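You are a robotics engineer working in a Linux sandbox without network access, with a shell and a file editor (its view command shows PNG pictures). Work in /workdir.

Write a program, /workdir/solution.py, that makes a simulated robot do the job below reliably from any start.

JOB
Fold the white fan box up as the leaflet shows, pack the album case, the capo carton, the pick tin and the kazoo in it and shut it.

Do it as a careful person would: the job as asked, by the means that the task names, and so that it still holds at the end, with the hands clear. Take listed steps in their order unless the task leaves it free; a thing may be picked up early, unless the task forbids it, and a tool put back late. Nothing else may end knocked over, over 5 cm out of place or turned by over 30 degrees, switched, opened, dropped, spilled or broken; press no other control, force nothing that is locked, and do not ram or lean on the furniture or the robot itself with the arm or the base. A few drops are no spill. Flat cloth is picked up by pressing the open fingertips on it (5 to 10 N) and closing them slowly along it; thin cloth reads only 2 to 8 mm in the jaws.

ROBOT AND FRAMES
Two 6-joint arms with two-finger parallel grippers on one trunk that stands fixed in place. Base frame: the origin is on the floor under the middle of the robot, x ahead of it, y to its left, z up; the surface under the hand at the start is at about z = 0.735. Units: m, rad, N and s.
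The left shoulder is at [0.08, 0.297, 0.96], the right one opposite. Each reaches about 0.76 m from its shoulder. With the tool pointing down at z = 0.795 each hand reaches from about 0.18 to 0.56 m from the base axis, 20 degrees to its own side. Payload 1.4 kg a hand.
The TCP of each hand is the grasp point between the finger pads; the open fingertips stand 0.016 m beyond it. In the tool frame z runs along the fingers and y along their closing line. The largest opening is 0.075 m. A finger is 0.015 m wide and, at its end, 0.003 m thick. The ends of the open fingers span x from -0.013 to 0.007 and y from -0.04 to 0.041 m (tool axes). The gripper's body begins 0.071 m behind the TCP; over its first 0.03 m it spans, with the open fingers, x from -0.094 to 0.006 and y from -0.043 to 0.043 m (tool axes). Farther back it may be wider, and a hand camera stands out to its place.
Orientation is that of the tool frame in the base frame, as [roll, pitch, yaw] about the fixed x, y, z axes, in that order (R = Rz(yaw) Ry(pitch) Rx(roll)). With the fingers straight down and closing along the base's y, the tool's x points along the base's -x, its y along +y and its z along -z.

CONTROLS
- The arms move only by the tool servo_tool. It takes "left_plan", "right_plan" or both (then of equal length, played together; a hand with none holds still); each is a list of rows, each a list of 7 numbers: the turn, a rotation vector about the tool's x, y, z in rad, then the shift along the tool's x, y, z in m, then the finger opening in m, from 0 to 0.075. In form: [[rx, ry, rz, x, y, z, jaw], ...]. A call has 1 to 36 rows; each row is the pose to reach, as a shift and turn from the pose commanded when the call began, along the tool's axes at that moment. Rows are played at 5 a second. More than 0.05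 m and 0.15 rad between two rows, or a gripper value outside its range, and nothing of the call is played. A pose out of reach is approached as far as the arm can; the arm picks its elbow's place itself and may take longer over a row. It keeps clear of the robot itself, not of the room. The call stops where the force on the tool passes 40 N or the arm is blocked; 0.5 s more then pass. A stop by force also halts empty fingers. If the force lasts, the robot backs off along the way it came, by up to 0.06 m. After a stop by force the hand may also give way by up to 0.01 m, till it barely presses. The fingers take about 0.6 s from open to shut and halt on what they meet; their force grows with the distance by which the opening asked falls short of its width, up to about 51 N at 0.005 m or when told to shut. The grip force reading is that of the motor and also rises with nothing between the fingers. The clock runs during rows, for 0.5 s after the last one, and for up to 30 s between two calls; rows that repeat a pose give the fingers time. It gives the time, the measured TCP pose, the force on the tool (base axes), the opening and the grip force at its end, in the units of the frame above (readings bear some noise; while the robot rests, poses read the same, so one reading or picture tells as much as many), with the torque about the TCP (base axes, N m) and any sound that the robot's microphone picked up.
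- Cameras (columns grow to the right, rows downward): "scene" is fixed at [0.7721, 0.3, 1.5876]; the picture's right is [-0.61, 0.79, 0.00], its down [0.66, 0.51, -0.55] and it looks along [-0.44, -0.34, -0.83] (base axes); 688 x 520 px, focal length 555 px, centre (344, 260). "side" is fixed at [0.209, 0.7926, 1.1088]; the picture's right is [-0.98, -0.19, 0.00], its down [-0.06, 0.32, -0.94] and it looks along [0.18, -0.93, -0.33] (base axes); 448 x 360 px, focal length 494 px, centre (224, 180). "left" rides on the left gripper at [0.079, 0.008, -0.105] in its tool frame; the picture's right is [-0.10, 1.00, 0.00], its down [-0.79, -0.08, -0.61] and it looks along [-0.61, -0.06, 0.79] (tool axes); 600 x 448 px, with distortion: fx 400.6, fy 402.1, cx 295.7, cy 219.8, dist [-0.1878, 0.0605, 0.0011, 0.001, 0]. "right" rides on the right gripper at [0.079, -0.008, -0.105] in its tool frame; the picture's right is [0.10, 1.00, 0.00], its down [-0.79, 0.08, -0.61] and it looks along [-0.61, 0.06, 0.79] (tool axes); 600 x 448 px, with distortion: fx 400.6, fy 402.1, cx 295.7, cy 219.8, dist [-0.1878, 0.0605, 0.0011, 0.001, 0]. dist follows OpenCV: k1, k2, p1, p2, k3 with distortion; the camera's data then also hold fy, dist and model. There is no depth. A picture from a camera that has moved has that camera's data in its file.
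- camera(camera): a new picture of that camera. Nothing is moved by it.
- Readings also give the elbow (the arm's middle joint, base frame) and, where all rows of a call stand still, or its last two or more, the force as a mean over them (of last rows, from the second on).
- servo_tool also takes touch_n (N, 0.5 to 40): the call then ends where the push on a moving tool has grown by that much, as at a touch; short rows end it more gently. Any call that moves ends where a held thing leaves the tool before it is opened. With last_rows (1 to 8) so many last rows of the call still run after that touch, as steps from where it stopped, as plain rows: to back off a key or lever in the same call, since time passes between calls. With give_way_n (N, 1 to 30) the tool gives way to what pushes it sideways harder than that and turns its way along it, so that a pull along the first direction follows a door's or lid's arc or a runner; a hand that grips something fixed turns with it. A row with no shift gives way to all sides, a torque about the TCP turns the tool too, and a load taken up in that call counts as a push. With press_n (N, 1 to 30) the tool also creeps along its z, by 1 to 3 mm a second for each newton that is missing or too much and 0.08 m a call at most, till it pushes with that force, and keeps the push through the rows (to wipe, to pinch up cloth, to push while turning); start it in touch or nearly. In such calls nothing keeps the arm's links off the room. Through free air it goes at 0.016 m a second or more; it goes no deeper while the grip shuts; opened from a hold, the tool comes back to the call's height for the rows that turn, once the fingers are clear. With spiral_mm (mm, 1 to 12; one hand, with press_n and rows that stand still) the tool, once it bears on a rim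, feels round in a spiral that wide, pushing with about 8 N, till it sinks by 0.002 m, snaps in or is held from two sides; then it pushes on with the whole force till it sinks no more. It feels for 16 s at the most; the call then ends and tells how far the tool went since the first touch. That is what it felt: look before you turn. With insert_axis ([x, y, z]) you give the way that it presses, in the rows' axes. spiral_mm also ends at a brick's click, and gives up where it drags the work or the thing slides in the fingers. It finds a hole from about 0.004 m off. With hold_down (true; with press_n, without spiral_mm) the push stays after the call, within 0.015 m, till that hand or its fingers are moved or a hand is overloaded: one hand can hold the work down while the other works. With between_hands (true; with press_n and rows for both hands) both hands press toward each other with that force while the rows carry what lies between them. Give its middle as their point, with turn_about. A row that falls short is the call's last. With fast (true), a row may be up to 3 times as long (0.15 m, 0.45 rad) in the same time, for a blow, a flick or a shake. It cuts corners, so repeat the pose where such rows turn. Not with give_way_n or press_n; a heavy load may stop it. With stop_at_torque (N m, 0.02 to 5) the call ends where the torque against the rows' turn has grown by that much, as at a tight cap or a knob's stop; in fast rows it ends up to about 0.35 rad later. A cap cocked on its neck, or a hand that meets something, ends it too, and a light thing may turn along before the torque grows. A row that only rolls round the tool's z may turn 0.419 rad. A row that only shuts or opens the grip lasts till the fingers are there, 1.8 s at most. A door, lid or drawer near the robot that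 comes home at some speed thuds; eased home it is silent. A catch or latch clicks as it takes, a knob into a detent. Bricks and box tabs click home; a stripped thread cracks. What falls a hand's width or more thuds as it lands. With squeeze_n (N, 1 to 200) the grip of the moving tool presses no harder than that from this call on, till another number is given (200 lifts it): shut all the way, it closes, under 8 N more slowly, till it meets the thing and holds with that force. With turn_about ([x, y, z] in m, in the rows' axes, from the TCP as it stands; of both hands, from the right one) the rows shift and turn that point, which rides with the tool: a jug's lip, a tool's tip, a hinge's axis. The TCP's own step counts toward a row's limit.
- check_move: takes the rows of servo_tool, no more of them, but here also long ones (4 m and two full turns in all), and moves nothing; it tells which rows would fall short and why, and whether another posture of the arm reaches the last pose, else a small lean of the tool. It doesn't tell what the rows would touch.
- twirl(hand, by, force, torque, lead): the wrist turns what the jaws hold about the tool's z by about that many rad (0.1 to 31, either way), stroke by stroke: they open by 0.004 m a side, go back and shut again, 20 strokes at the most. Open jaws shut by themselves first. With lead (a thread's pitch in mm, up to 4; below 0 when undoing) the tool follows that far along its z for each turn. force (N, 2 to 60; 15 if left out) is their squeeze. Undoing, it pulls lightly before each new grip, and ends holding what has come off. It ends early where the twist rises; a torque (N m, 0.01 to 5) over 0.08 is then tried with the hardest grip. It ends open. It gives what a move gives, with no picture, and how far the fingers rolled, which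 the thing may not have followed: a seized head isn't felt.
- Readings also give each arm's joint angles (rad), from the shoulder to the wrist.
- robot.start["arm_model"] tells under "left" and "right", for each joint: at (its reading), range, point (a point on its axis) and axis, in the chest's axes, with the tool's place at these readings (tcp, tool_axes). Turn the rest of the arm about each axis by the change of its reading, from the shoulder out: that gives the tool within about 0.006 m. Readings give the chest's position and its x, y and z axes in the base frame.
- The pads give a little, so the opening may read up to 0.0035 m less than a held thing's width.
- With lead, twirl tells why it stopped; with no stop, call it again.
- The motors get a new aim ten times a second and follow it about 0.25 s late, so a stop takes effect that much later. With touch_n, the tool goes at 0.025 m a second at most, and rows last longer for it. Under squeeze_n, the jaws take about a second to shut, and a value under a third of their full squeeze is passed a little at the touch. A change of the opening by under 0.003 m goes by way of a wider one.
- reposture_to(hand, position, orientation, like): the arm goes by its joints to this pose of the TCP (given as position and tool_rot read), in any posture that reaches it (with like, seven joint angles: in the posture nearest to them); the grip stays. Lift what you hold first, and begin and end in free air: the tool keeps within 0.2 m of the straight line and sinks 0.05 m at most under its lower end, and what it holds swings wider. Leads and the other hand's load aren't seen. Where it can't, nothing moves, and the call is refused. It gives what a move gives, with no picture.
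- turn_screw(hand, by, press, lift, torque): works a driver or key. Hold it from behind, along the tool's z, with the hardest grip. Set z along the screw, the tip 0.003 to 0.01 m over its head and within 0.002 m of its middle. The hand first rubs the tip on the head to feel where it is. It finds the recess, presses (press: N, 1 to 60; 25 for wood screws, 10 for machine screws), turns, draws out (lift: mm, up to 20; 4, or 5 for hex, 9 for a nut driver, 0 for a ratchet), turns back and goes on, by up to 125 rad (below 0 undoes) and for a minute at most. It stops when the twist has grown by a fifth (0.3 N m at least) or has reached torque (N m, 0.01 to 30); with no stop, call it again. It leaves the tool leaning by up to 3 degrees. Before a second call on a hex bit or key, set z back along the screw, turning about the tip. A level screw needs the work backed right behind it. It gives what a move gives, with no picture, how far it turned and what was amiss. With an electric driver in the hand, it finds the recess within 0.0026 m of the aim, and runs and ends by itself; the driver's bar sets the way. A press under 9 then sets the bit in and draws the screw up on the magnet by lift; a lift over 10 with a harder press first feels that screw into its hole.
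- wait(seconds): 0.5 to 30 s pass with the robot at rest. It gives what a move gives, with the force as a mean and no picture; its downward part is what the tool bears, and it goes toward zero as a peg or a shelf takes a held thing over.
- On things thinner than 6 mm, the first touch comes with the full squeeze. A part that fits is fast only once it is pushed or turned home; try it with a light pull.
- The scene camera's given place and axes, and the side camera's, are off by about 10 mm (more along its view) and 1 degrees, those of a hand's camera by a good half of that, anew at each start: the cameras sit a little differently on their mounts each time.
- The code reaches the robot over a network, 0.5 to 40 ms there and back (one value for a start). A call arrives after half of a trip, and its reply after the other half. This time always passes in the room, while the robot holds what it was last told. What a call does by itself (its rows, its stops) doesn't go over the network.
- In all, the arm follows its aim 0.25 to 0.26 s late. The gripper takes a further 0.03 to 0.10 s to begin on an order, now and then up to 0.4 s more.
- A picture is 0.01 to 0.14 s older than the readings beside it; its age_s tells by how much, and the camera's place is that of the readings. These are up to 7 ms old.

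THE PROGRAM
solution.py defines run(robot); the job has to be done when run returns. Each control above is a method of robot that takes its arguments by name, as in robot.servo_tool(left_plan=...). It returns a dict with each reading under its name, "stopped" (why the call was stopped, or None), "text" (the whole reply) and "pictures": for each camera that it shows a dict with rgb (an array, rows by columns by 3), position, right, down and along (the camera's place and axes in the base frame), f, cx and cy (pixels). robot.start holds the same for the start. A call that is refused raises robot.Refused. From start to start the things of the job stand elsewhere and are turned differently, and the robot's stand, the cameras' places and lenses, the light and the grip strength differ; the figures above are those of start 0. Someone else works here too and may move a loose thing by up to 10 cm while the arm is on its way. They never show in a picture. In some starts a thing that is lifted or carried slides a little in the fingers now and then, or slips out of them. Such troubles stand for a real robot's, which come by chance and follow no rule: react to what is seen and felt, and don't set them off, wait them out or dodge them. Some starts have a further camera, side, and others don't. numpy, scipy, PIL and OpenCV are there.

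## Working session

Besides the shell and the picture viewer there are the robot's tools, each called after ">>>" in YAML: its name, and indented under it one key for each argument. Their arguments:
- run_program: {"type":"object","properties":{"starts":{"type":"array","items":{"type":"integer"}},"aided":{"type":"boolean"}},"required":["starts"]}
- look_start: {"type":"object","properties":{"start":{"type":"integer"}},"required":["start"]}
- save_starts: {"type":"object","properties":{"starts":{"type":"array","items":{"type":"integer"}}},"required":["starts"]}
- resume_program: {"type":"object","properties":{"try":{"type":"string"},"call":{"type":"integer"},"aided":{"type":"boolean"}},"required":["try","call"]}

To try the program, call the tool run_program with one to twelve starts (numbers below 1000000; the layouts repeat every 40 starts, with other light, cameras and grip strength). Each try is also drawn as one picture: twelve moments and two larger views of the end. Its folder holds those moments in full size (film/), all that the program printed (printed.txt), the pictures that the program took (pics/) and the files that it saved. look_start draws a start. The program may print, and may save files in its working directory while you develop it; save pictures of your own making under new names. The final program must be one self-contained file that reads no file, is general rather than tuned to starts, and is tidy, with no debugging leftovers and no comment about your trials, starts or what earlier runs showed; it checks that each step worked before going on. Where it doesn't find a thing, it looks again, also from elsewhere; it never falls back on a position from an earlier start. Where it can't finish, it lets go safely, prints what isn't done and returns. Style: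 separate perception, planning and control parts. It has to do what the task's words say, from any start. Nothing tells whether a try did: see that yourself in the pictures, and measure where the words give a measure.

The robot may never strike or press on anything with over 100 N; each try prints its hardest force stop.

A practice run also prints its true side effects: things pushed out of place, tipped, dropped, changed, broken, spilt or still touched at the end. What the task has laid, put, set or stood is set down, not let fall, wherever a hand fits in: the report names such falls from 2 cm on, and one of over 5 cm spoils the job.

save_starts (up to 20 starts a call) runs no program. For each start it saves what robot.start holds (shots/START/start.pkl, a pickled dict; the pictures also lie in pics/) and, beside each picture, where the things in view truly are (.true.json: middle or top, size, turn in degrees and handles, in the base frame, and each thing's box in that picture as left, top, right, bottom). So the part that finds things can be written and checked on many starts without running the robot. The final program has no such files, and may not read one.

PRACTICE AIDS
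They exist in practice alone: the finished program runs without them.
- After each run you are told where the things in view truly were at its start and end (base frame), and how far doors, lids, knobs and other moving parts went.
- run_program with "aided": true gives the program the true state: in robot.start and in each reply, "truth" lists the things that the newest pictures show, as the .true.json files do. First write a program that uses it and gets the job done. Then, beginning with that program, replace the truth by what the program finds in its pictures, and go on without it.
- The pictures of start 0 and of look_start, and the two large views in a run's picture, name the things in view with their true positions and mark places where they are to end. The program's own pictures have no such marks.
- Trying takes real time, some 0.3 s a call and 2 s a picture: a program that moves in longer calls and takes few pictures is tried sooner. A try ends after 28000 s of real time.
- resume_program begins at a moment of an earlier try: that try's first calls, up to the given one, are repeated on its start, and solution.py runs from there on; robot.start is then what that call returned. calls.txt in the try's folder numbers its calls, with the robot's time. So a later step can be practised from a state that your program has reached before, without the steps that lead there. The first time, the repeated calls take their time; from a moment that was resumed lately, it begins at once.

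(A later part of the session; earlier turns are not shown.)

```bash
cd /workdir; cat src/e_vision.py
```

```text
from b_arm import *
from c_box import *
# ======================================================================================================================
# Perception: pictures and edges
# ======================================================================================================================


def tool_reading(reply, hand):
    return pose(Rotation.from_euler("xyz", reply[hand + "_tool_rot"]).as_matrix(),
                1000 * np.array(reply[hand + "_position"]))


class View:
    """One picture with its lens, its camera's nominal pose and the arms' readings."""

    def __init__(self, camera, picture, readings):
        self.camera = camera
        self.rgb = np.asarray(picture["rgb"], np.uint8)
        self.height, self.width = self.rgb.shape[:2]
        self.focal = np.array([picture["f"], picture.get("fy", picture["f"])], float)
        self.centre = np.array([picture["cx"], picture["cy"]], float) - 0.5
        self.distortion = np.array(picture.get("dist", np.zeros(5)), float)
        left, _, right = np.linalg.svd(np.column_stack([picture["right"], picture["down"], picture["along"]]))
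        self.nominal = pose(left @ right, 1000 * np.array(picture["position"]))
        self.tools = {hand: tool_reading(readings, hand) for hand in HANDS}
        self.joints = {hand: joints_for(hand, self.tools[hand])[0] for hand in HANDS}
        self.openings = {hand: 1000 * readings[hand + "_width"] for hand in HANDS}
        colour = cv2.GaussianBlur(self.rgb.astype(np.float32), (0, 0), 0.7) + 6
        self.light = (colour[..., 1] + colour[..., 2]) / 2
        self.level = cv2.blur(cv2.dilate(self.light, np.ones((9, 9))), (5, 5)) + 15
        self.blueness = cv2.GaussianBlur((colour[..., 2] - colour[..., 0]) / self.level, (0, 0), 0.6)

    def pixels(self, points):
        """Where points given in the camera's frame show."""
        depth = np.maximum(points[..., 2], 1e-3)
        x, y = points[..., 0] / depth, points[..., 1] / depth
        if self.distortion.any():
            k1, k2, p1, p2, k3 = self.distortion
            radius = np.minimum(x * x + y * y, 2.0)
            scale = 1 + radius * (k1 + radius * (k2 + radius * k3))
            x, y = (x * scale + 2 * p1 * x * y + p2 * (radius + 2 * x * x),
                    y * scale + 2 * p2 * x * y + p1 * (radius + 2 * y * y))
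        return np.stack([x, y], -1) * self.focal + self.centre

    def inside(self, pixels, border=4):
        return ((pixels > border) & (pixels < [self.width - 1 - border, self.height - 1 - border])).all(-1)

    def read(self, image, pixels):
        """The image's values at a grid of pixels."""
        pixels = pixels.astype(np.float32)
        return cv2.remap(image, pixels[..., 0], pixels[..., 1], cv2.INTER_LINEAR, borderMode=cv2.BORDER_REPLICATE)


BRIGHT_INSIDE, ANY_STEP, DARK_INSIDE = 1, 0, -1


@dataclass
class Edges:
    """Points on a model's edges as one camera should see them."""
    points: np.ndarray     # in the base frame
    pixels: np.ndarray
    normals: np.ndarray    # outward, in the picture
    gains: np.ndarray      # pixels along the normal for each mm that the point moves along the base axes
    kinds: np.ndarray
    weights: np.ndarray
    owners: np.ndarray     # the part that each belongs to

    def __len__(self):
        return len(self.points)

    def only(self, keep):
        return Edges(*(values[keep] for values in vars(self).values()))


def project_edges(view, eye, points, outwards, tangents, kinds, lines, owners, spacing):
    """Edge points seen from the camera pose eye. One straight line counts as a few measurements at the most."""
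    axes = eye[:3, :3]
    local = (points - eye[:3, 3]) @ axes
    pixels = view.pixels(local)
    slopes = np.stack([view.pixels(local + axis) - pixels for axis in axes], -1)
    along = np.einsum("nij,nj->ni", slopes, tangents)
    scale = np.linalg.norm(along, axis=1) + 1e-9
    normals = np.column_stack([along[:, 1], -along[:, 0]]) / scale[:, None]
    normals *= np.sign(np.einsum("ni,nij,nj->n", normals, slopes, outwards) + 1e-12)[:, None]
    keep = view.inside(pixels) & (local[:, 2] > 30)
    spans = scale * spacing * keep
    totals = np.bincount(lines, spans)[lines] + 1e-9
    weights = spans / totals * 4 * np.tanh(totals / 60)
    gains = np.einsum("ni,nij->nj", normals, slopes)
    return Edges(points, pixels, normals, gains, kinds, weights, owners).only(keep)


def edge_profiles(view, edges, reach, open_pixels=None):
    """How much each edge point's picture looks like its edge, from -reach to reach pixels along the normal.

    Returns the strength of the step there and its likeness from 0 to 1.
    """
    offsets = np.arange(-reach - 1, reach + 2)
    grid = edges.pixels[:, None] + offsets[:, None] * edges.normals[:, None]
    tangents = 2 * edges.normals[:, None, ::-1] * [1, -1]
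    lights = [view.read(view.light, grid + side * tangents) for side in (-1, 0, 1)]
    light = sum(lights) / 3
    blue = sum(view.read(view.blueness, grid + side * tangents) for side in (-1, 0, 1)) / 3
    level = view.read(view.level, grid[:, 1:-1])
    step = (light[:, :-2] - light[:, 2:]) / level
    kinds = edges.kinds[:, None]
    step = np.where(kinds == ANY_STEP, np.abs(step), np.maximum(step * kinds, 0))
    tint = np.maximum(blue[:, :-2] - blue[:, 2:], 0) * (kinds != DARK_INSIDE)
    strength = np.hypot(step, np.where(step > 0.2, 0, 1.3 * tint))
    strength = np.maximum(strength - 0.7 * np.abs(lights[0] - lights[2])[:, 1:-1] / level, 0)
    strength *= view.inside(grid[:, 1:-1], 1)
    if open_pixels is not None:
        strength *= view.read(open_pixels, grid[:, 1:-1])
    peaks = strength >= maximum_filter1d(strength, 3, axis=1)
    return strength, peaks * strength ** 2 / (strength ** 2 + 0.05 ** 2)


def nearest_steps(strength, likeness, tolerance):
    """For each profile, the offset in pixels of the best step near its middle and that step's likeness."""
    reach = strength.shape[1] // 2
    offsets = np.arange(-reach, reach + 1)
    best = np.clip((likeness * np.exp(-0.5 * (offsets / tolerance) ** 2)).argmax(1), 1, 2 * reach - 1)
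    rows = np.arange(len(best))
    before, peak, after = (strength[rows, best + k] for k in (-1, 0, 1))
    return offsets[best] + np.clip((before - after) / np.minimum(2 * (before - 2 * peak + after), -1e-6), -0.5, 0.5), \
        likeness[rows, best]


def best_deviation(likeness, weights, start, gains, random):
    """The deviation, in units of a standard normal prior, that lays most edge points on steps of their profiles.

    Edge point i lands at start[i] + gains[i] @ deviation pixels from the middle of its profile.
    """
    _, spreads, directions = np.linalg.svd(gains * np.sqrt(weights / weights.sum())[:, None], full_matrices=False)
    count = max(1, int((spreads > 0.25).sum()))
    spreads, directions = spreads[:count], directions[:count]
    gains = (gains @ directions.T).astype(np.float32)
    middle = (start + likeness.shape[1] // 2).astype(np.float32)
    rows = np.arange(len(likeness)) * likeness.shape[1]
    swarm = random.standard_normal((2500, count)) * 1.2
    swarm[0] = 0
    blur = max(spreads[0] / 4, 1.5)
    while True:
        smooth = gaussian_filter1d(maximum_filter1d(likeness, 2 * int(blur / 2) + 1, axis=1), blur * 0.6, axis=1)
        smooth = smooth * (1.0 + 0.5 / blur) - 0.7 * gaussian_filter1d(smooth, 4 * blur, axis=1)
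        smooth[:, [0, -1]] = 0
        for _ in range(2):
            places = np.clip(swarm.astype(np.float32) @ gains.T + middle + 0.5, 0, likeness.shape[1] - 1).astype(int)
            scores = 2 * smooth.ravel()[places + rows] @ weights - 0.5 * (swarm ** 2).sum(1)
            best = swarm[np.argsort(-scores)[:40]]
            jitter = random.standard_normal((760, count)) * np.minimum(0.8, blur / spreads)
            swarm = np.vstack([best, np.tile(best, (19, 1)) + jitter * (random.random(jitter.shape) < 0.5)])
        if blur <= 1.5:
            return best[0] @ directions
        blur = max(blur * 0.6, 1.5)


# ======================================================================================================================
# Perception: where the box is and how the arms and cameras truly stand
# ======================================================================================================================

SPACING = 4.0
SAG = np.radians([0.0, 0.07, 0.12, 0.6, 0.6, 0.0])      # rad for each N m of the arm's own weight
SLACK = np.radians([0.1, 0.1, 0.15, 0.25, 0.25, 0.25])  # the part of the joints' error that changes with the posture


def panel_samples(panel):
    """Flat points and normals on a panel's edges, their line numbers and the fold that each lies on, if any."""
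    points, normals, lines = outline_samples(panel.outline, SPACING)
    folds = np.array([dict(panel.creases).get(line, "") for line in lines], object)
    for number, hole in enumerate(panel.holes):
        more = outline_samples(np.array(hole), SPACING)
        points, normals = np.vstack([points, more[0]]), np.vstack([normals, more[1]])
        lines, folds = np.r_[lines, more[2] + 4 * (number + 1)], np.r_[folds, [""] * len(more[2])]
    return points, normals, lines, folds


PANEL_SAMPLES = {name: panel_samples(panel) for name, panel in PANELS.items()}
PANEL_NAMES = list(PANELS)


def card_on_rays(frames, eye, points):
    """Which sight lines meet card before their point, and which behind it."""
    before, behind = np.zeros((2, len(points)), bool)
    reach = np.linalg.norm(points - eye, axis=1)
    for name, frame in frames.items():
        back = inverse(frame)
        start, ends = apply(back, eye), apply(back, points)
        with np.errstate(divide="ignore", invalid="ignore"):
            share = np.nan_to_num((CARD / 2 - start[2]) / (ends[:, 2] - start[2]), posinf=-1, neginf=-1)
        meets = (share > 0) & PANELS[name].covers(start + share[:, None] * (ends - start))
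        before |= meets & ((1 - share) * reach > 0.5)
        behind |= meets & (share > 1)
    return before, behind


def box_edges(view, eye, box, folds, names=PANEL_NAMES):
    """The edges of the faces of the card that are turned to the camera."""
    frames = panel_frames(box, folds)
    parts = []
    for name in names:
        frame = frames[name]
        points, normals, lines, on_fold = PANEL_SAMPLES[name]
        local_eye = apply(inverse(frame), eye[:3, 3])
        bends = [abs(folds.get(fold, 0) + folds.get("base", 0) * (fold == "back wall")) if fold else 90
                 for fold in on_fold]
        points = points + Z * CARD * (local_eye[2] > CARD / 2)
        sight = local_eye - points
        sight /= np.linalg.norm(sight, axis=1)[:, None]
        keep = (np.array(bends) > 30) & (np.abs(sight[:, 2]) > 0.08)
        cut_shows = ((sight * normals).sum(1) > 0.3) & (on_fold == "") | (lines >= len(PANELS[name].outline))
        number = PANEL_NAMES.index(name)
        parts.append([values[keep] for values in (
            apply(frame, points), normals @ frame[:3, :3].T, np.cross(normals, Z) @ frame[:3, :3].T, cut_shows,
            on_fold != "", lines + 20 * number, np.full(len(points), number))])
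    points, outwards, tangents, cut_shows, folded, lines, owners = map(np.concatenate, zip(*parts))
    hidden, _ = card_on_rays(frames, eye[:3, 3], points - 0.5 * outwards)
    _, card_behind = card_on_rays(frames, eye[:3, 3], points + 1.2 * outwards)
    kinds = np.where(~cut_shows & (card_behind | folded), ANY_STEP, BRIGHT_INSIDE)
    trust = np.where(folded, np.where(card_behind, 0.15, 0.4), np.where(kinds == ANY_STEP, 0.6, 1.0))
    shown = ~hidden
    edges = project_edges(view, eye, points[shown], outwards[shown], tangents[shown], kinds[shown], lines[shown],
                          np.flatnonzero(shown), SPACING)
    return replace(edges, weights=edges.weights * trust[edges.owners], owners=owners[edges.owners])


class Belief:
    """A Kalman filter's mean and covariance, with named parts."""

    def __init__(self, spreads):
        sizes = np.cumsum([0] + [len(spread) for spread in spreads.values()])
        self.parts = {name: slice(start, end) for name, start, end in zip(spreads, sizes, sizes[1:])}
        self.mean = np.zeros(sizes[-1])
        self.covariance = np.diag(np.concatenate(list(spreads.values())) ** 2.0)

    def __getitem__(self, name):
        return self.mean[self.parts[name]]

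    def spread(self, name):
        return np.sqrt(np.diag(self.covariance)[self.parts[name]])

    def loosen(self, name, spread):
        part = self.parts[name]
        self.covariance[part, part] += np.diag(np.broadcast_to(spread, part.stop - part.start) ** 2.0)

    def fade(self, name, kept, spread):
        """Keeps only a share of what is known of a part whose own spread is given."""
        part = self.parts[name]
        self.mean[part] *= kept
        self.covariance[part] *= kept
        self.covariance[:, part] *= kept
        self.loosen(name, np.sqrt(1 - kept ** 2) * np.asarray(spread, float))

    def reset(self, name, value, spread):
        self.fade(name, 0.0, spread)
        self.mean[self.parts[name]] = value

    def copy(self):
        twin = Belief.__new__(Belief)
        twin.parts, twin.mean, twin.covariance = self.parts, self.mean.copy(), self.covariance.copy()
        return twin

    def root(self):
        return np.linalg.cholesky(self.covariance + 1e-12 * np.eye(len(self.mean)))

    def updated(self, slopes, residuals, precisions):
        """The belief after measurements that are linear in the deviation from the mean."""
        root = self.root()
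        gains = slopes @ root
        shrunk = np.linalg.inv(np.eye(len(root)) + gains.T @ (gains * precisions[:, None]))
        result = self.copy()
        result.mean += root @ shrunk @ gains.T @ (precisions * residuals)
        result.covariance = root @ (shrunk + shrunk.T) @ root.T / 2
        return result


def first_belief():
    degree = np.radians(1)
    spreads = {"box": [200.0, 200.0, 60.0]}
    spreads.update({name: [0.05] for name in PANELS})
    for hand in HANDS:
        spreads[hand + " joints"] = np.radians([1.5, 2.3, 3.0, 4.2, 2.6, 3.3])
        spreads[hand + " slack"] = SLACK
        spreads[hand] = [0.35 * degree] * 3 + [3.5, 3.5, 7.0]
    spreads["scene"] = spreads["side"] = [degree] * 3 + [10.0, 10.0, 18.0]
    belief = Belief(spreads)
    for hand in HANDS:
        # However large the joints' errors are, they leave the TCP within some mm in the middle of the arm's range.
        middle = Posture(hand, joints_for(hand, pose(np.diag([-1, 1, -1]), (320, 230 * SIDE[hand], 790)))[0])
        slopes = np.zeros((3, len(belief.mean)))
        slopes[:, belief.parts[hand + " joints"]] = middle.jacobian()[:3]
        belief = belief.updated(slopes, np.zeros(3), np.full(3, 1 / 5.0 ** 2))
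    return belief


def true_posture(belief, hand, joints):
    """The arm as it truly stands, without a load, at these readings."""
    sag = SAG * (Posture(hand, joints).weight_torques() - [0, 7, 0, 0, 0, 0])
    return Posture(hand, joints + sag + belief[hand + " joints"] + belief[hand + " slack"])


def camera_pose(belief, view):
    error = belief[view.camera]
    nominal = view.nominal
    if view.camera in HANDS:
        mount = inverse(view.tools[view.camera]) @ nominal
        nominal = true_posture(belief, view.camera, view.joints[view.camera]).tool @ mount
    return nominal @ pose(rotation(error[:3]), error[3:])


def box_frame(belief):
    return on_table(*belief["box"])


def fold_angles(belief):
    return {name: float(belief[name][0]) for name in PANELS}


def turning_slope(edges, point, axis):
    """Pixels along each normal for a rad that the edges turn about an axis."""
    return np.cross(edges.points - point, edges.gains) @ axis


def camera_slopes(belief, view, edges, with_joints=True):
    """How the edges move in the picture with the errors of the camera's mount and of its arm."""
    eye = camera_pose(belief, view)
    slopes = np.zeros((len(edges), len(belief.mean)))
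    slopes[:, belief.parts[view.camera]] = -np.hstack([turning_slope(edges, eye[:3, 3], eye[:3, :3]),
                                                       edges.gains @ eye[:3, :3]])
    if view.camera in HANDS and with_joints:
        arm = true_posture(belief, view.camera, view.joints[view.camera])
        joints = -np.column_stack([turning_slope(edges, place, axis) for place, axis in zip(arm.places, arm.axes)])
        slopes[:, belief.parts[view.camera + " joints"]] = slopes[:, belief.parts[view.camera + " slack"]] = joints
    return slopes


def box_slopes(belief, view, edges):
    """How the box's edges move in the picture with every part of the belief."""
    box = box_frame(belief)
    slopes = camera_slopes(belief, view, edges)
    slopes[:, belief.parts["box"]] = np.column_stack(
        [edges.gains[:, :2], np.radians(turning_slope(edges, box[:3, 3], Z))])
    for name, frame in panel_frames(box, fold_angles(belief)).items():
        moved = np.array([name in lineage(owner) for owner in PANEL_NAMES])[edges.owners]
        slope = turning_slope(edges, apply(frame, PANELS[name].pivot), frame[:3, :3] @ PANELS[name].axis)
        slopes[:, belief.parts[name].start] = np.radians(slope) * moved
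    return slopes


# The outline of an open finger as the hand's camera sees it: x, distance from the pad's plane, z.
FINGER_OUTLINE = np.array([(5.8, 14.6, -28), (5.8, 7.6, -11.3), (5.8, 2.8, 15.8), (5.8, 0.2, 15.8), (-7.7, 0.2, 16),
                           (-37, 0.2, -26.4)])


def finger_edges(belief, view):
    """The outlines of the camera's own fingers, and their slopes."""
    hand = view.camera
    tool = true_posture(belief, hand, view.joints[hand]).tool
    eye = camera_pose(belief, view)
    points, outwards, tangents, lines = [], [], [], []
    for sign in (-1, 1):
        outline = apply(tool, (FINGER_OUTLINE + Y * view.openings[hand] / 2) * [1, sign, 1])
        for number, (start, end) in enumerate(zip(outline, outline[1:])):
            for share in np.linspace(0.15, 0.85, 12):
                point = start + share * (end - start)
                outward = unit(cross(end - start, point - eye[:3, 3]))
                points.append(point)
                outwards.append(outward * np.sign(outward @ (point - outline.mean(0))))
                tangents.append(unit(end - start))
                lines.append(number + 5 * (sign > 0))
    lines = np.array(lines)
    edges = project_edges(view, eye, np.array(points), np.array(outwards), np.array(tangents),
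                          np.full(len(lines), DARK_INSIDE), lines, lines, 2.0)
    edges = replace(edges, weights=np.maximum(edges.weights, 0.2))
    return edges, camera_slopes(belief, view, edges, with_joints=False)


def hand_outline(opening):
    """Convex pieces of a gripper in the tool frame."""
    rail = corners((-94, -opening / 2 - 28, -90), (-22, opening / 2 + 28, -54))
    return [finger_points(opening, -1), finger_points(opening, 1), rail]


def free_pixels(belief, view):
    """1 where no part of the robot stands in the picture, else 0."""
    to_camera = inverse(camera_pose(belief, view))
    mask = np.ones((view.height, view.width), np.float32)
    pieces = [] if view.camera in HANDS else [corners(*MOUNTING_PLATE)]
    for hand in HANDS:
        links = true_posture(belief, hand, view.joints[hand]).links()
        pieces += [apply(links["tool"], piece) for piece in hand_outline(view.openings[hand])]
        if hand != view.camera:
            pieces += [apply(links[link], corners(low, high)) for link, low, high in ARM_BLOCKS]
    for piece in pieces:
        local = apply(to_camera, piece)
        local = local[local[:, 2] > 20]
        if len(local) > 2:
            outline = np.clip(view.pixels(local), -3000, 3000).astype(np.int32)
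            cv2.fillConvexPoly(mask, cv2.convexHull(outline), 0)
    rim = 21 if view.camera in HANDS else 11
    return cv2.erode(mask, np.ones((rim, rim)))


def unmasked(edges, view, free):
    return edges.only(view.read(free, edges.pixels[None])[0] > 0.99) if len(edges) else edges


def fit_edges(view, prior, start, model, free, random, search_rounds=2):
    """Fits a model to a picture. model(belief) gives its edges and their slopes.

    Returns the new belief, the edges at the end and how well each of them matched, from 0 to 1.
    """
    belief = start.copy()
    root = prior.root()
    for _ in range(search_rounds):
        edges, slopes = model(belief)
        if len(edges) < 12:
            return prior, edges, np.zeros(len(edges))
        chosen = np.arange(0, len(edges), 1 + len(edges) // 320)
        few, gains = edges.only(chosen), slopes[chosen] @ root
        offset = slopes[chosen] @ (prior.mean - belief.mean)
        reach = int(np.clip(np.percentile(2.7 * np.linalg.norm(gains, axis=1) + np.abs(offset), 85), 8, 150))
        _, likeness = edge_profiles(view, few, reach, free)
        weights = few.weights * len(edges) / len(few)
        belief.mean = prior.mean + root @ best_deviation(likeness, weights, offset, gains, random)
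    for tolerance in (4.0, 2.5, 1.5, 1.2, 1.0):
        edges, slopes = model(belief)
        if len(edges) < 12:
            return prior, edges, np.zeros(len(edges))
        offsets, likeness = nearest_steps(*edge_profiles(view, edges, 8, free), tolerance)
        noise = np.hypot(0.5, 0.35 * np.linalg.norm(edges.gains, axis=1))
        matched = likeness / (1 + (offsets / (tolerance * np.maximum(noise, 1))) ** 2) ** 2
        belief = prior.updated(slopes, offsets + slopes @ (belief.mean - prior.mean),
                               edges.weights * matched / noise ** 2)
    return belief, edges, matched
```

```bash
cd /workdir; cat dev/lib.py; cat dev/prim.py | head -150
```

```text
import pickle, time
import numpy as np
from kin import *
np.set_printoptions(precision=4,suppress=True,linewidth=170)
def lerp(A,B,f):
    return T(A[:3,:3]@rv(f*vr(A[:3,:3].T@B[:3,:3])),A[:3,3]+f*(B[:3,3]-A[:3,3]))
def gap(A,B): return np.linalg.norm(B[:3,3]-A[:3,3]),np.linalg.norm(vr(A[:3,:3].T@B[:3,:3]))
def ori(yaw=0,lean=0,toward=0):
    """tool down, turned by yaw about z, then fingers leaned by `lean` toward heading `toward` (deg)"""
    t=np.radians(toward)
    return rv(np.radians(lean)*np.array([np.sin(t),-np.cos(t),0]))@rv(Z*np.radians(yaw))@DOWN
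class Rig:
    def __init__(s,robot):
        s.robot=robot; s.r=robot.start; s.log=[]; s.n=0
        if 'left_position' not in s.r: s.r=robot.wait(seconds=0.5)
        s.cmd={h:pose(s.r,h) for h in SGN}; s.jaw={h:min(.075,s.r[h+'_width']) for h in SGN}
        s.truth=robot.start.get('truth')
    def pose(s,h): return pose(s.r,h)
    def p(s,h): return np.array(s.r[h+'_position'])
    def f(s,h): return np.array(s.r.get(h+'_mean force',s.r[h+'_contact_force']))
    def rec(s,r,**k):
        s.truth=list({t['name']:t for t in (s.truth or [])+r.get('truth',[])}.values())
        s.log.append(dict(r={a:b for a,b in s.r.items() if a!='pictures'},cmd=dict(s.cmd),truth=s.truth,**k))
    def rows(s,plans,**kw):
        a={}
        for h,pl in plans.items():
            I=inv(s.cmd[h]); a[h+'_plan']=[[*map(float,vr((I@M)[:3,:3])),*map(float,(I@M)[:3,3]),float(j)] for M,j in pl]
        s.r=r=s.robot.servo_tool(**a,**kw); s.n+=1
        for h,pl in plans.items():
            s.cmd[h]=pl[-1][0] if not r['stopped'] else s.pose(h); s.jaw[h]=pl[-1][1]
        if r['stopped']: print('  stopped:',r['stopped'])
        for l in r['text'].split('\n'):
            if 'out of reach' in l: print('  !',l[:260]); s.rec(r); raise RuntimeError('short')
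            if not l.startswith(('left_','right_','chest','time','taken','left joints','right joints')): print('  *',l[:200])
        s.rec(r); return r
    def path(s,h,ways,jaw=None,v=0.04,w=0.13):
        out=[];A=s.cmd[h]; j=s.jaw[h] if jaw is None else jaw
        for B in ways:
            if isinstance(B,tuple): B,j=B
            d,a=gap(A,B); n=max(1,int(np.ceil(max(d/v,a/w))))
            out+=[(lerp(A,B,(k+1)/n),j) for k in range(n)]; A=B
        return out
    def go(s,h,*ways,jaw=None,v=0.04,w=0.13,hold=0,**kw):
        pl=s.path(h,ways,jaw,v,w); pl+=[pl[-1]]*hold
        for k in range(0,len(pl),36):
            r=s.rows({h:pl[k:k+36]},**kw)
            if r['stopped']: break
        return r
    def wait(s,t=0.5):
        s.r=s.robot.wait(seconds=t); s.n+=1; s.rec(s.r); [print('  *',l[:200]) for l in s.r['text'].split('\n') if not l.startswith(('left_','right_','chest','time','taken','left joints','right joints'))]
    def cam(s,*cs):
        for c in cs:
            r=s.robot.camera(camera=c); s.n+=1; s.rec(r,cam=c,pic=r['pictures'][c],n=s.n)
        return r['pictures'][c]
    def ang(s,n): return s.th().get(n,{}).get('now',0.)
    def th(s): return {t['name'].replace('white fan box ',''):t for t in s.truth}
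    def box(s):
        t=s.th(); b=t['white fan box']; yaw=np.radians(b['yaw']+180)
        R=rv(Z*yaw); back=.0815*(1-np.cos(np.radians(b['tilt']))) if b['tilt']>5 else 0
        return T(R,np.array([b['centre'][0],b['centre'][1],0.735])+R[:,1]*back)
    def angles(s):
        t=s.th(); b=t['white fan box']
        old=s.__dict__.setdefault('shown',{}); new={n:v['now'] for n,v in sorted(t.items()) if 'now' in v and abs(v['now']-old.get(n,0))>1.2}; old.update(new)
        return f"box {b['centre'][0]*1000:.0f},{b['centre'][1]*1000:.0f} y{b['yaw']%360-180:.0f} t{b['tilt']} | "+' '.join(f"{''.join(w[0] for w in n.split()).upper()}={v:.0f}" for n,v in new.items())
    def err(s,h):
        E=s.pose(h); C=s.cmd[h]
        return (E[:3,3]-C[:3,3])*1000,np.degrees(vr(E[:3,:3]@C[:3,:3].T))
    def save(s): pickle.dump(s.log,open('log.pkl','wb'))
def grav(h,q):
    M,pts,ax=fk(h,q,True)
    ms=[(1,(pts[1]+pts[2])/2,1.3),(2,(pts[2]+pts[3])/2,0.9),(3,pts[3]*.5+pts[4]*.5,0.45),(4,pts[4]+M[:3,2]*0.02,0.4),(5,pts[4]+M[:3,2]*0.08,0.55)]
    return np.array([sum(ax[j]@np.cross(p-pts[j],-Z*9.81*m) for k,p,m in ms if k>=j) for j in range(6)])
CAL0={'right':(np.radians([0.69,-0.32,-1.22,-0.83,1.6,-2.17]),np.radians([0,0.03,0.44,0.37,-0.36,0])),
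      'left':(np.radians([-0.63,1.73,-3.89,3.26,1.93,1.48]),np.radians([0,-0.07,0.37,1.56,-0.72,0]))}
def to_true(h,M):
    q=ik(h,M)[0]; return fk(h,q+CAL0[h][0]+CAL0[h][1]*grav(h,q))
def to_read(h,M):
    q=ik(h,M)[0]; return fk(h,q-CAL0[h][0]-CAL0[h][1]*grav(h,q))
def jac(h,q):
    M,pts,ax=fk(h,q,True)
    return np.array([np.r_[np.cross(a,M[:3,3]-p),a] for p,a in zip(pts,ax)]).T
def band(h,q): return np.radians([0.26,0.17+0.08*abs(grav(h,q)[1]),0.55,0.35,0.42,0.46])
KP=np.array([80,80,80,12,12,10.])
FLEX=np.radians([0.02,0.02,0.14,0.14,0.14,0.14])
TIP=np.array([0.003,0,0.016])
def wrench(M,F,at):
    F=np.atleast_2d(np.asarray(F,float)); at=np.atleast_2d(at)
    return np.r_[F.sum(0),np.cross(at@M[:3,:3].T,F).sum(0)]
class Rig2(Rig):
    """moves given as true poses, with friction and load feed-forward"""
    def __init__(s,robot,state=None):
        super().__init__(robot)
        s.q={h:ik(h,s.pose(h))[0] for h in SGN}; s.dir={h:np.zeros(6) for h in SGN}
        s.F={h:np.zeros(6) for h in SGN}; s.des={h:s.true(h) for h in SGN}; s.mem={}
        if state:
            import glob
            d=pickle.load(open(state,'rb')); s.__dict__.update(d)
        else:
            for h in SGN:
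                M=s.pose(h); s.r=robot.reposture_to(hand=h,position=list(M[:3,3]),orientation=list(s.r[h+'_tool_rot'])); s.cmd[h]=M; s.n+=1
    def mark(s,name):
        pickle.dump({k:getattr(s,k) for k in('q','dir','des','F','cmd','jaw','n','mem','truth')},open(f'{name}.pkl','wb')); print('MARK',name,'call',s.n)
    def true(s,h):
        if type(s.robot).__name__=='Dry' and hasattr(s,'des'): return s.des[h]
        q=ik(h,to_true(h,s.pose(h)))[0]; return fk(h,q-FLEX*(jac(h,q).T@s.F[h]))
    def tip(s,h,B=None,at=TIP):
        p=s.true(h)@np.r_[at,1]
        return (p if B is None else inv(B)@p)[:3]*1000
    def load(s,h):
        q=ik(h,s.pose(h))[0]; dq=ik(h,s.cmd[h])[0]-q-band(h,q)*s.dir[h]
        J=jac(h,q); J=J[:3]+np.cross(J[3:].T,s.pose(h)[:3,:3]@TIP).T
        w=1/(band(h,q)*KP); return np.linalg.lstsq(J.T*w[:,None],KP*dq*w,rcond=None)[0]
    def steps(s,h,ways,v,w):
        out=[];A=s.des[h];F=s.F[h];j=s.jaw[h]
        for W in ways:
            if not isinstance(W,dict): W={'M':W}
            Bm=W.get('M',A); F2=wrench(Bm,W['F'],W.get('at',TIP)) if 'F' in W else F; j2=W.get('jaw',j)
            d,a=gap(A,Bm); n=W.get('n') or max(1,int(np.ceil(max(d/W.get('v',v),a/w,np.linalg.norm(F2[:3]-F[:3])/4))))
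            out+=[(lerp(A,Bm,(k+1)/n),F+(F2-F)*(k+1)/n,j+(j2-j)*(k+1)/n if W.get('slow') else j2) for k in range(n)]; A,F,j=Bm,F2,j2
        return out
    def move(s,left=None,right=None,v=0.03,w=0.1,**kw):
        P={h:s.steps(h,x,v,w) for h,x in(('left',left),('right',right)) if x}
        n=max(map(len,P.values())); plans={}
        for h,pl in P.items():
            pl+=[pl[-1]]*(n-len(pl)); plans[h]=[]; worst=9
            for M,F,j in pl:
                q,m=ik(h,to_read(h,M)); worst=min(worst,m,ik(h,M)[1]); b=band(h,q)
                s.dir[h]=np.clip(s.dir[h]+(q-s.q[h])/np.radians(0.15),-1,1); s.q[h]=q
                J=jac(h,q); tau=J.T@F
                plans[h].append((fk(h,q+b*s.dir[h]+tau*(1/KP+FLEX)),j,0.06 if np.linalg.norm(F[:3])>7 else 0.13))
            if worst<-0.05: raise RuntimeError(f'out of reach {h} {worst:.2f}')
            s.des[h],s.F[h]=pl[-1][0],pl[-1][1]
        if type(s.robot).__name__=='Dry':
            import coll
            C=[{h:ik(h,plans[h][k][0] if h in plans else s.cmd[h])[0] for h in SGN} for k in range(n)]+[{h:ik(h,to_read(h,P[h][k][0] if h in P else s.des[h]))[0] for h in SGN} for k in range(n)]
            a=min(coll.armarm(c['left'],c['right']) for c in C); b=min((*coll.plate(h,c[h]),h) for c in C for h in plans)
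            if a[0]<.025 or b[0]<.02: import sys; print('call',s.n,'arm %.3f'%a[0],a[1:],'plate %.3f'%b[0],b[1:],file=sys.stderr)
        fine={h:[] for h in plans}; last={h:s.cmd[h] for h in plans}
        for k in range(n):
            m=1
            for h in plans:
                d,a=gap(last[h],plans[h][k][0]); dq=np.abs(ik(h,last[h])[0]-ik(h,plans[h][k][0])[0])*[1,1,1,.7,.7,.5]; m=max(m,int(np.ceil(max(d/0.048,a/0.145,dq.max()/plans[h][k][2]))))
            for h in plans:
                fine[h]+=[(lerp(last[h],plans[h][k][0],(i+1)/m),plans[h][k][1]) for i in range(m)]; last[h]=plans[h][k][0]
        plans=fine; n=max(map(len,plans.values()))
        for k in range(0,n,36):
            r=s.rows({h:p[k:k+36] for h,p in plans.items()},**kw)
            if r['stopped']:
                for h in SGN: s.cmd[h]=s.pose(h) if h in plans else s.cmd[h]
                for h in plans: s.F[h]=np.zeros(6); s.des[h]=s.true(h); s.q[h]=ik(h,s.pose(h))[0]; s.dir[h]=np.zeros(6)
                if 'left the tool' not in r['stopped']: raise RuntimeError('stopped')
                break
        return r
def at(B,p,R,tip=TIP):
    """true tool pose with the tip at p (mm, box frame), R in box frame"""
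    return B@T(R,np.asarray(p,float)/1000-R@tip)

def guarded(fn):
    import traceback
    def run(robot):
        np.set_printoptions(precision=1); G=[]
        try: fn(robot,G)
        except Exception as e:
            if type(robot).__name__=='Dry' and 'no fold' not in str(e): raise
            print('EXC',repr(e),[f'{f.name}:{f.lineno}' for f in traceback.extract_tb(e.__traceback__)][1:])
        finally:
            if G: G[0].save()
    return run
from lib import *
def fp(y,x=.0,z=.016): return np.array([x,y,z])
def frame(B,u,v,head): return B@T(rv(Z*np.radians(head)),[u/1000,v/1000,0])
class Flap:
    """crease frame H: x outward, z up"""
    def __init__(s,g,h,H,L,yaw,name):
        s.g,s.h,s.H,s.L,s.yaw,s.name=g,h,H,L,yaw,name; s.sg=np.sign(ori(yaw)[0,1]); s.Rb=H[:3,:3]
    gam=0
    def px(s): return .001 if abs(s.gam)<1 else .007 if s.gam<0 else -.005
    def pa(s,w): return fp(-s.sg*w/2,s.px())
    def pb(s,w): return fp(s.sg*w/2,s.px())
    def M(s,x,z,t,p): return at(s.H,[x,0,z],ori(s.yaw,t,0)@rv(Y*np.radians(s.gam)),p)
    def go(s,W,**k): return s.g.move(**{s.h:W},**k)
    def F(s,x,z): return s.Rb@[x,0,z]
    def w(s): return s.g.r[s.h+'_width']
    def gf(s): return s.g.r[s.h+'_grip_force']
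    def st(s,l):
        g=s.g
        if l in('top','held'): print(f"  {l}: w={s.w()*1000:.1f} gf={s.gf()} A{g.tip(s.h,s.H,s.pa(s.w()))} B{g.tip(s.h,s.H,s.pb(s.w()))} f={s.Rb.T@g.f(s.h)} {g.ang(s.name)}")
    def open(s): return min(.075,(s.L+21.5)/1000)
    def start(s,G=12,N=19,P=7):
        L=s.L; w=s.open(); pb,pa=s.pb,s.pa
        s.go([dict(M=s.M(L+8,50,-6,pb(w)),jaw=w,F=[0,0,0]),s.M(L+8,8,-6,pb(w)),dict(M=s.M(L+8,0,-6,pb(w)),F=[0,0,-1.5],at=pb(w),n=2),
              dict(M=s.M(L-3,0,-6,pb(w)),F=s.F(-2.5,-1.5),at=pb(w),n=3)],squeeze_n=200)
        for k in range(4):
            x=s.g.tip(s.h,s.H,pb(w))[0]
            if x<L-1.5: break
            s.go([dict(M=s.M(L-3-(k+1)*5,0,-6,pb(w)),n=2)])
        W=[dict(M=s.M(x,0,-4.5,pb(w)),F=s.F(-3,-N),at=pb(w))]
        for k in range(8):
            f=(k+1)/8; j=w-.0035*(k//2+1); w1=max(j,w-.009)
            W.append(dict(M=s.M(x,0,-4.5+4*f,pb(w1)),jaw=j,n=1,F=[s.F(-3-(P-3)*f,-N*(1-f)),s.F(0,-N*f)],at=[pb(w1),pa(w1)]))
        s.go(W,squeeze_n=G); s.st('squeeze')
        if s.gf()<G-5: s.tl=0; return
        s.H=s.H@T(np.eye(3),[(s.g.tip(s.h,s.H,pb(s.w()))[0]-L)/1000,0,0])
        s.swing(0,L-s.w()*1000,G,N,P,range(3,34,3),(16,3))
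    def swing(s,t0,xa,G,N0,P0,steps,end=None):
        L=s.L; t0=np.radians(t0); h=L*np.sin(t0); W=[]
        for k,d in enumerate(steps):
            N,P=(N0,P0) if end is None else np.array([N0,P0])+(np.array(end)-[N0,P0])*(k+1)/len(steps)
            t=t0+np.radians(d); e=np.array([-xa+L*np.cos(t),L*np.sin(t)]); D=np.hypot(*e); w=np.sqrt(D*D-h*h)/1000; tl=np.arctan2(e[1],e[0])-np.arcsin(h/D)
            S=G+(P*np.cos(tl)+N*np.sin(tl))/2; Ft=(230/L*min(1,d/8)-S*np.sin(t-tl))/np.cos(t-tl)
            fx,fz=-S*np.cos(tl)-Ft*np.sin(tl),-S*np.sin(tl)+Ft*np.cos(tl)
            W.append(dict(M=s.M(xa,2,np.degrees(tl)-1,s.pa(w)),F=[s.F(-P-fx,-N-fz),s.F(fx,fz)],at=[s.pa(w),s.pb(w)+[0,0,-h/1000]],n=1,jaw=.02))
        s.go(W,squeeze_n=G); s.tl=np.degrees(tl); s.st('top'); s.g.wait(3)
    def release(s):
        w=s.open()
        s.go([dict(M=s.M(-10,6,s.tl,s.pa(w)),jaw=w,F=[0,0,0],n=4),dict(M=s.M(-10,50,0,s.pa(w)))],squeeze_n=200)
    def grip(s,t0,G,N,P):
        w=s.open(); w1=(s.L*np.cos(np.radians(t0))+5)/1000
        s.go([dict(M=s.M(-11,50,-1,s.pa(w)),jaw=w,F=[0,0,0]),s.M(-11,8,-1,s.pa(w)),dict(M=s.M(-11,2,-1,s.pa(w)),F=[0,0,-N],at=s.pa(w)),dict(M=s.M(-5,2,-1,s.pa(w1)),F=s.F(-P,-N),at=s.pa(w1),jaw=.02,n=7)],squeeze_n=G); s.st('grip')
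    def stroke(s,t0):
        G=np.interp(t0,[5,20],[11,8]); N=np.interp(t0,[5,20],[17,12]); P=np.interp(t0,[5,20],[5,1])
        s.grip(t0,G,N,P); s.swing(t0,-4,G,N,P,range(4,45,4),(12,1))
    def pinch(s,t0,N=11,top=47,hold=10):
        s.grip(t0,8,N,1); w=(s.L*np.cos(np.radians(t0))+2)/1000; c=s.pa(0)
        s.go([dict(M=s.M(-2,2,15,s.pa(w)),F=[0,0,-N],at=s.pa(w),n=4)]); s.st('lean')
        s.go([dict(M=s.M(-2,3,18,c),F=[0,0,-7],at=c,jaw=0,n=8)],squeeze_n=30); s.st('pinch')
        d=lambda t:np.array([-np.sin(np.radians(t)),np.cos(np.radians(t))])*6+[0,1.2]
        s.go([dict(M=s.M(*d(min(30,top)),min(30,top),c),F=[0,0,-4],at=c),dict(M=s.M(*d(top),top,c),F=[s.F(0,-4),s.F(-4,-4),s.F(4,4)],at=[c,c-[0,0,.04],c],n=4)],squeeze_n=40); s.st('over')
        s.g.wait(hold); s.st('held')
        s.go([dict(M=s.M(*d(-5),-5,c),F=[0,0,-1]),dict(jaw=.03,n=3),dict(M=s.M(10,85,-5,c),F=[0,0,0])],squeeze_n=200)
def fold(g,h,where,L,yaw,name,gam=0,**k2):
    for k in range(9):
        g.cam('scene'); t=g.ang(name) if type(g.robot).__name__!='Dry' else (0,13,35,60)[k]; print(g.angles()); f=Flap(g,h,frame(g.box(),*where),L,yaw,name)
        if t>48: return
        if t>30: f.gam=gam; f.pinch(t,**k2); continue
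        f.start() if t<5 else f.stroke(t)
        f.release()
    raise RuntimeError('no fold')
def settle(g,h,M,tol=1.5,n=3,**w):
    """go to M and correct by the readings"""
    g.move(**{h:[dict(M=M,**w)]}); C=M.copy()
    for k in range(n):
        E=g.true(h); dp=M[:3,3]-E[:3,3]; dr=vr(M[:3,:3]@E[:3,:3].T)
        if np.linalg.norm(dp)*1000<tol and np.linalg.norm(dr)<.012: break
        C=T(rv(dr)@C[:3,:3],C[:3,3]+dp); g.move(**{h:[dict(M=C,n=2)]})
def drag(g,B0,B1,h='right',p=(0,0),yaw=0,N=8):
    R=ori(yaw); A=lambda B,z: at(B,[p[0],p[1],z],R); go=lambda W:g.move(**{h:W})
    go([dict(M=A(B0,70),jaw=.075,F=[0,0,0]),A(B0,10),dict(M=A(B0,2),F=[0,0,-N])])
    E0=g.true(h); G=B1@inv(B0)@E0; C=A(B1,2)
    for k in range(4):
        E=g.true(h); d=(G[:3,3]-E[:3,3])*[1,1,0]; a=vr(G[:3,:3]@E[:3,:3].T)[2]
        print('  drag',d*1000,np.degrees(a))
        if np.linalg.norm(d)<.004 and abs(a)<.03: break
        if k: C=T(rv(Z*a)@C[:3,:3],C[:3,3]+d)
        go([dict(M=C,F=.45*N*unit(d)-N*Z,v=.02)])
    E=g.true(h); B=E@inv(E0)@B0; B=T(rv(Z*np.arctan2(B[1,0],B[0,0])),[B[0,3],B[1,3],.735])
    go([dict(M=A(B,2),F=[0,0,-2]),dict(M=A(B,70),F=[0,0,0])]); return B
def place(x,y,yaw): return T(rv(Z*np.radians(yaw)),[x,y,.735])
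def carry(g,h,B0,B1,t=79,side=1,v=-20,lean=0):
    """pinch a standing side wall and slide the box"""
    def M(B,r,w=0):
        H=frame(B,91.5*side,v,0 if side>0 else 180); a=np.radians(t)
        return at(H,[r*np.cos(a),0,1.2+r*np.sin(a)],ori(90*side,t-90,0)@rv(Y*np.radians(lean)),fp(0,.001))
    go=lambda W,**k:g.move(**{h:W},**k)
    go([dict(M=M(B0,85),jaw=.04,F=[0,0,0]),M(B0,18),dict(jaw=0,n=5)],squeeze_n=40); print('  carry w',g.r[h+'_width'])
    E0=g.true(h); G=B1@inv(B0)@E0; settle(g,h,G,tol=2.5,v=.02)
    B=g.true(h)@inv(E0)@B0; B=T(rv(Z*np.arctan2(B[1,0],B[0,0])),[B[0,3],B[1,3],.735])
    go([dict(jaw=.04,n=3),M(B,85)],squeeze_n=200); print('  carried',B[:3,3]*1000,np.degrees(np.arctan2(B[1,0],B[0,0]))); return B
def blade(w=0):
    return np.array([[x,sy*(w/2+3+.287*d),16-d] for d in np.arange(0,72,2.) for x in(7,-5-.94*d-.73*max(0,d-53)) for sy in(1,-1)])
def earpose(B,s,e,th,ph,R,r=42,hg=34):
    th,ph=np.radians([th,ph]); w=np.array([s*np.cos(th),0,np.sin(th)]); n=np.array([-s*np.sin(th),0,np.cos(th)])
    d=np.cos(ph)*e*Y+np.sin(ph)*n; m=np.cos(ph)*n-np.sin(ph)*e*Y
    P=(blade()-TIP*1000)@R.T; off=(P[P@w<51.5-hg]@m).max()+1.3
    return at(B,np.array([s*91.5,e*78.2,1.2])+hg*w+r*d-off*m,R)
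def up(M,z): return T(M[:3,:3],M[:3,3]+[0,0,z/1000])
def ear(g,B,s,e,R,h='right',hold=7):
    E=lambda ph,th,hg:earpose(B,s,e,th,ph,R,46,hg)
    g.move(**{h:[dict(M=up(E(-15,76,18),60),jaw=0.002,F=[0,0,0]),E(-15,76,18),E(0,77,18)]+[dict(M=E(*p),v=.015) for p in((20,86,20),(45,87,28),(70,85,35),(95,78,35),(115,72,33),(135,72,30),(140,72,30))]})
    g.wait(hold); print('  tip',g.tip(h,B),(inv(B)@g.des[h]@np.r_[TIP,1])[:3]*1000,g.angles())
    g.move(**{h:[E(115,72,33),E(85,76,35),up(E(85,76,35),45)]})
import coll,itertools
def earori(B,s,e,other):
    best=(-9,)
    for yaw,a,b in itertools.product(range(-105,136,15),range(-20,41,10),range(-20,31,10)):
        R=ori(yaw,np.hypot(a,b),np.degrees(np.arctan2(b,a))); P=(blade()-TIP*1000)@R.T; P=P[abs(P[:,2]-30)<4]
        slope=max((P@[-s*np.cos(p),-e*np.sin(p),0]).max()/30 for p in(.35,.7))
        cost=.01*max(slope,0)+.00005*np.hypot(a,b)
        if .015-cost<best[0]: continue
        m=coll.margin('right',[earpose(B,s,e,80,p,R,46,20) for p in(-15,45,90,145)]+[up(earpose(B,s,e,80,-15,R,46,20),60)],other)
        best=max(best,(min(m,.015)-cost,yaw,a,b,slope,m))
    print('  ear',s,e,np.round(best,3).tolist()); _,yaw,a,b,*_=best
    return ori(yaw,np.hypot(a,b),np.degrees(np.arctan2(b,a)))

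def lean2(yaw,a,b):
    return ori(yaw,np.hypot(a,b),np.degrees(np.arctan2(b,a)))
def hold(g,B,p,R,N,h='right',z0=110):
    c=fp(0,.003); A=lambda z:at(B,[p[0],p[1],z],R,c)
    g.move(**{h:[dict(M=A(z0),jaw=.002,F=[0,0,0]),A(10),dict(M=A(2),F=[0,0,-N],at=c)]})
def unhold(g,h,z=100): g.move(**{h:[dict(F=[0,0,0]),up(g.des[h],z)]})
class Chain:
    def __init__(s,g,B,gam=20,u=0): s.g,s.B,s.gam,s.u=g,B,gam,u; s.Rb=B[:3,:3]
    def R(s,lam): return ori(0,lam,-90)@rv(Y*np.radians(s.gam))
    def pa(s,w): return fp(-w/2,-.005 if s.gam>0 else .007)
    def pb(s,w): return fp(w/2,-.005 if s.gam>0 else .007)
    def M(s,v,z,lam,p): return at(s.B,[s.u,v,z],s.R(lam),p)
    def F(s,v,z): return s.Rb@[0,v,z]
    def go(s,W,**k): return s.g.move(left=W,**k)
    def st(s,l):
        g=s.g; w=g.r['left_width']; print(f"  {l}: w={w*1000:.1f} A{g.tip('left',s.B,s.pa(w))} B{g.tip('left',s.B,s.pb(w))} f={s.Rb.T@g.f('left')}",g.angles())
    def lift(s,P=7,lam=3):
        w=.04; b=s.pb(w); L=110.5
        s.go([dict(M=s.M(202,60,lam,b),jaw=w,F=[0,0,0]),s.M(202,8,lam,b),dict(M=s.M(202,0,lam,b),F=[0,0,-1.5],at=b,n=2),dict(M=s.M(190,0,lam,b),F=s.F(-3,-1.5),at=b,n=4),dict(F=s.F(-P,-1),at=b,n=3)]); s.st('edge')
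        L=s.g.tip('left',s.B,b)[1]-81.5; W=[]
        for t in (1,2,4,6,9,12,16,20,25,30,35,40,45,50,56,62,68,75,82,90):
            a=np.radians(t); p=np.interp(t,[30,70],[P,3]); T_=2.1*min(1,t/8)
            W.append(dict(M=s.M(81.5+L*np.cos(a),L*np.sin(a),lam,b),F=s.F(-p*np.cos(a)-T_*np.sin(a),-p*np.sin(a)+T_*np.cos(a)),at=b,n=1))
        for k in range(0,20,5): s.go(W[k:k+5]); s.st('lift')
```

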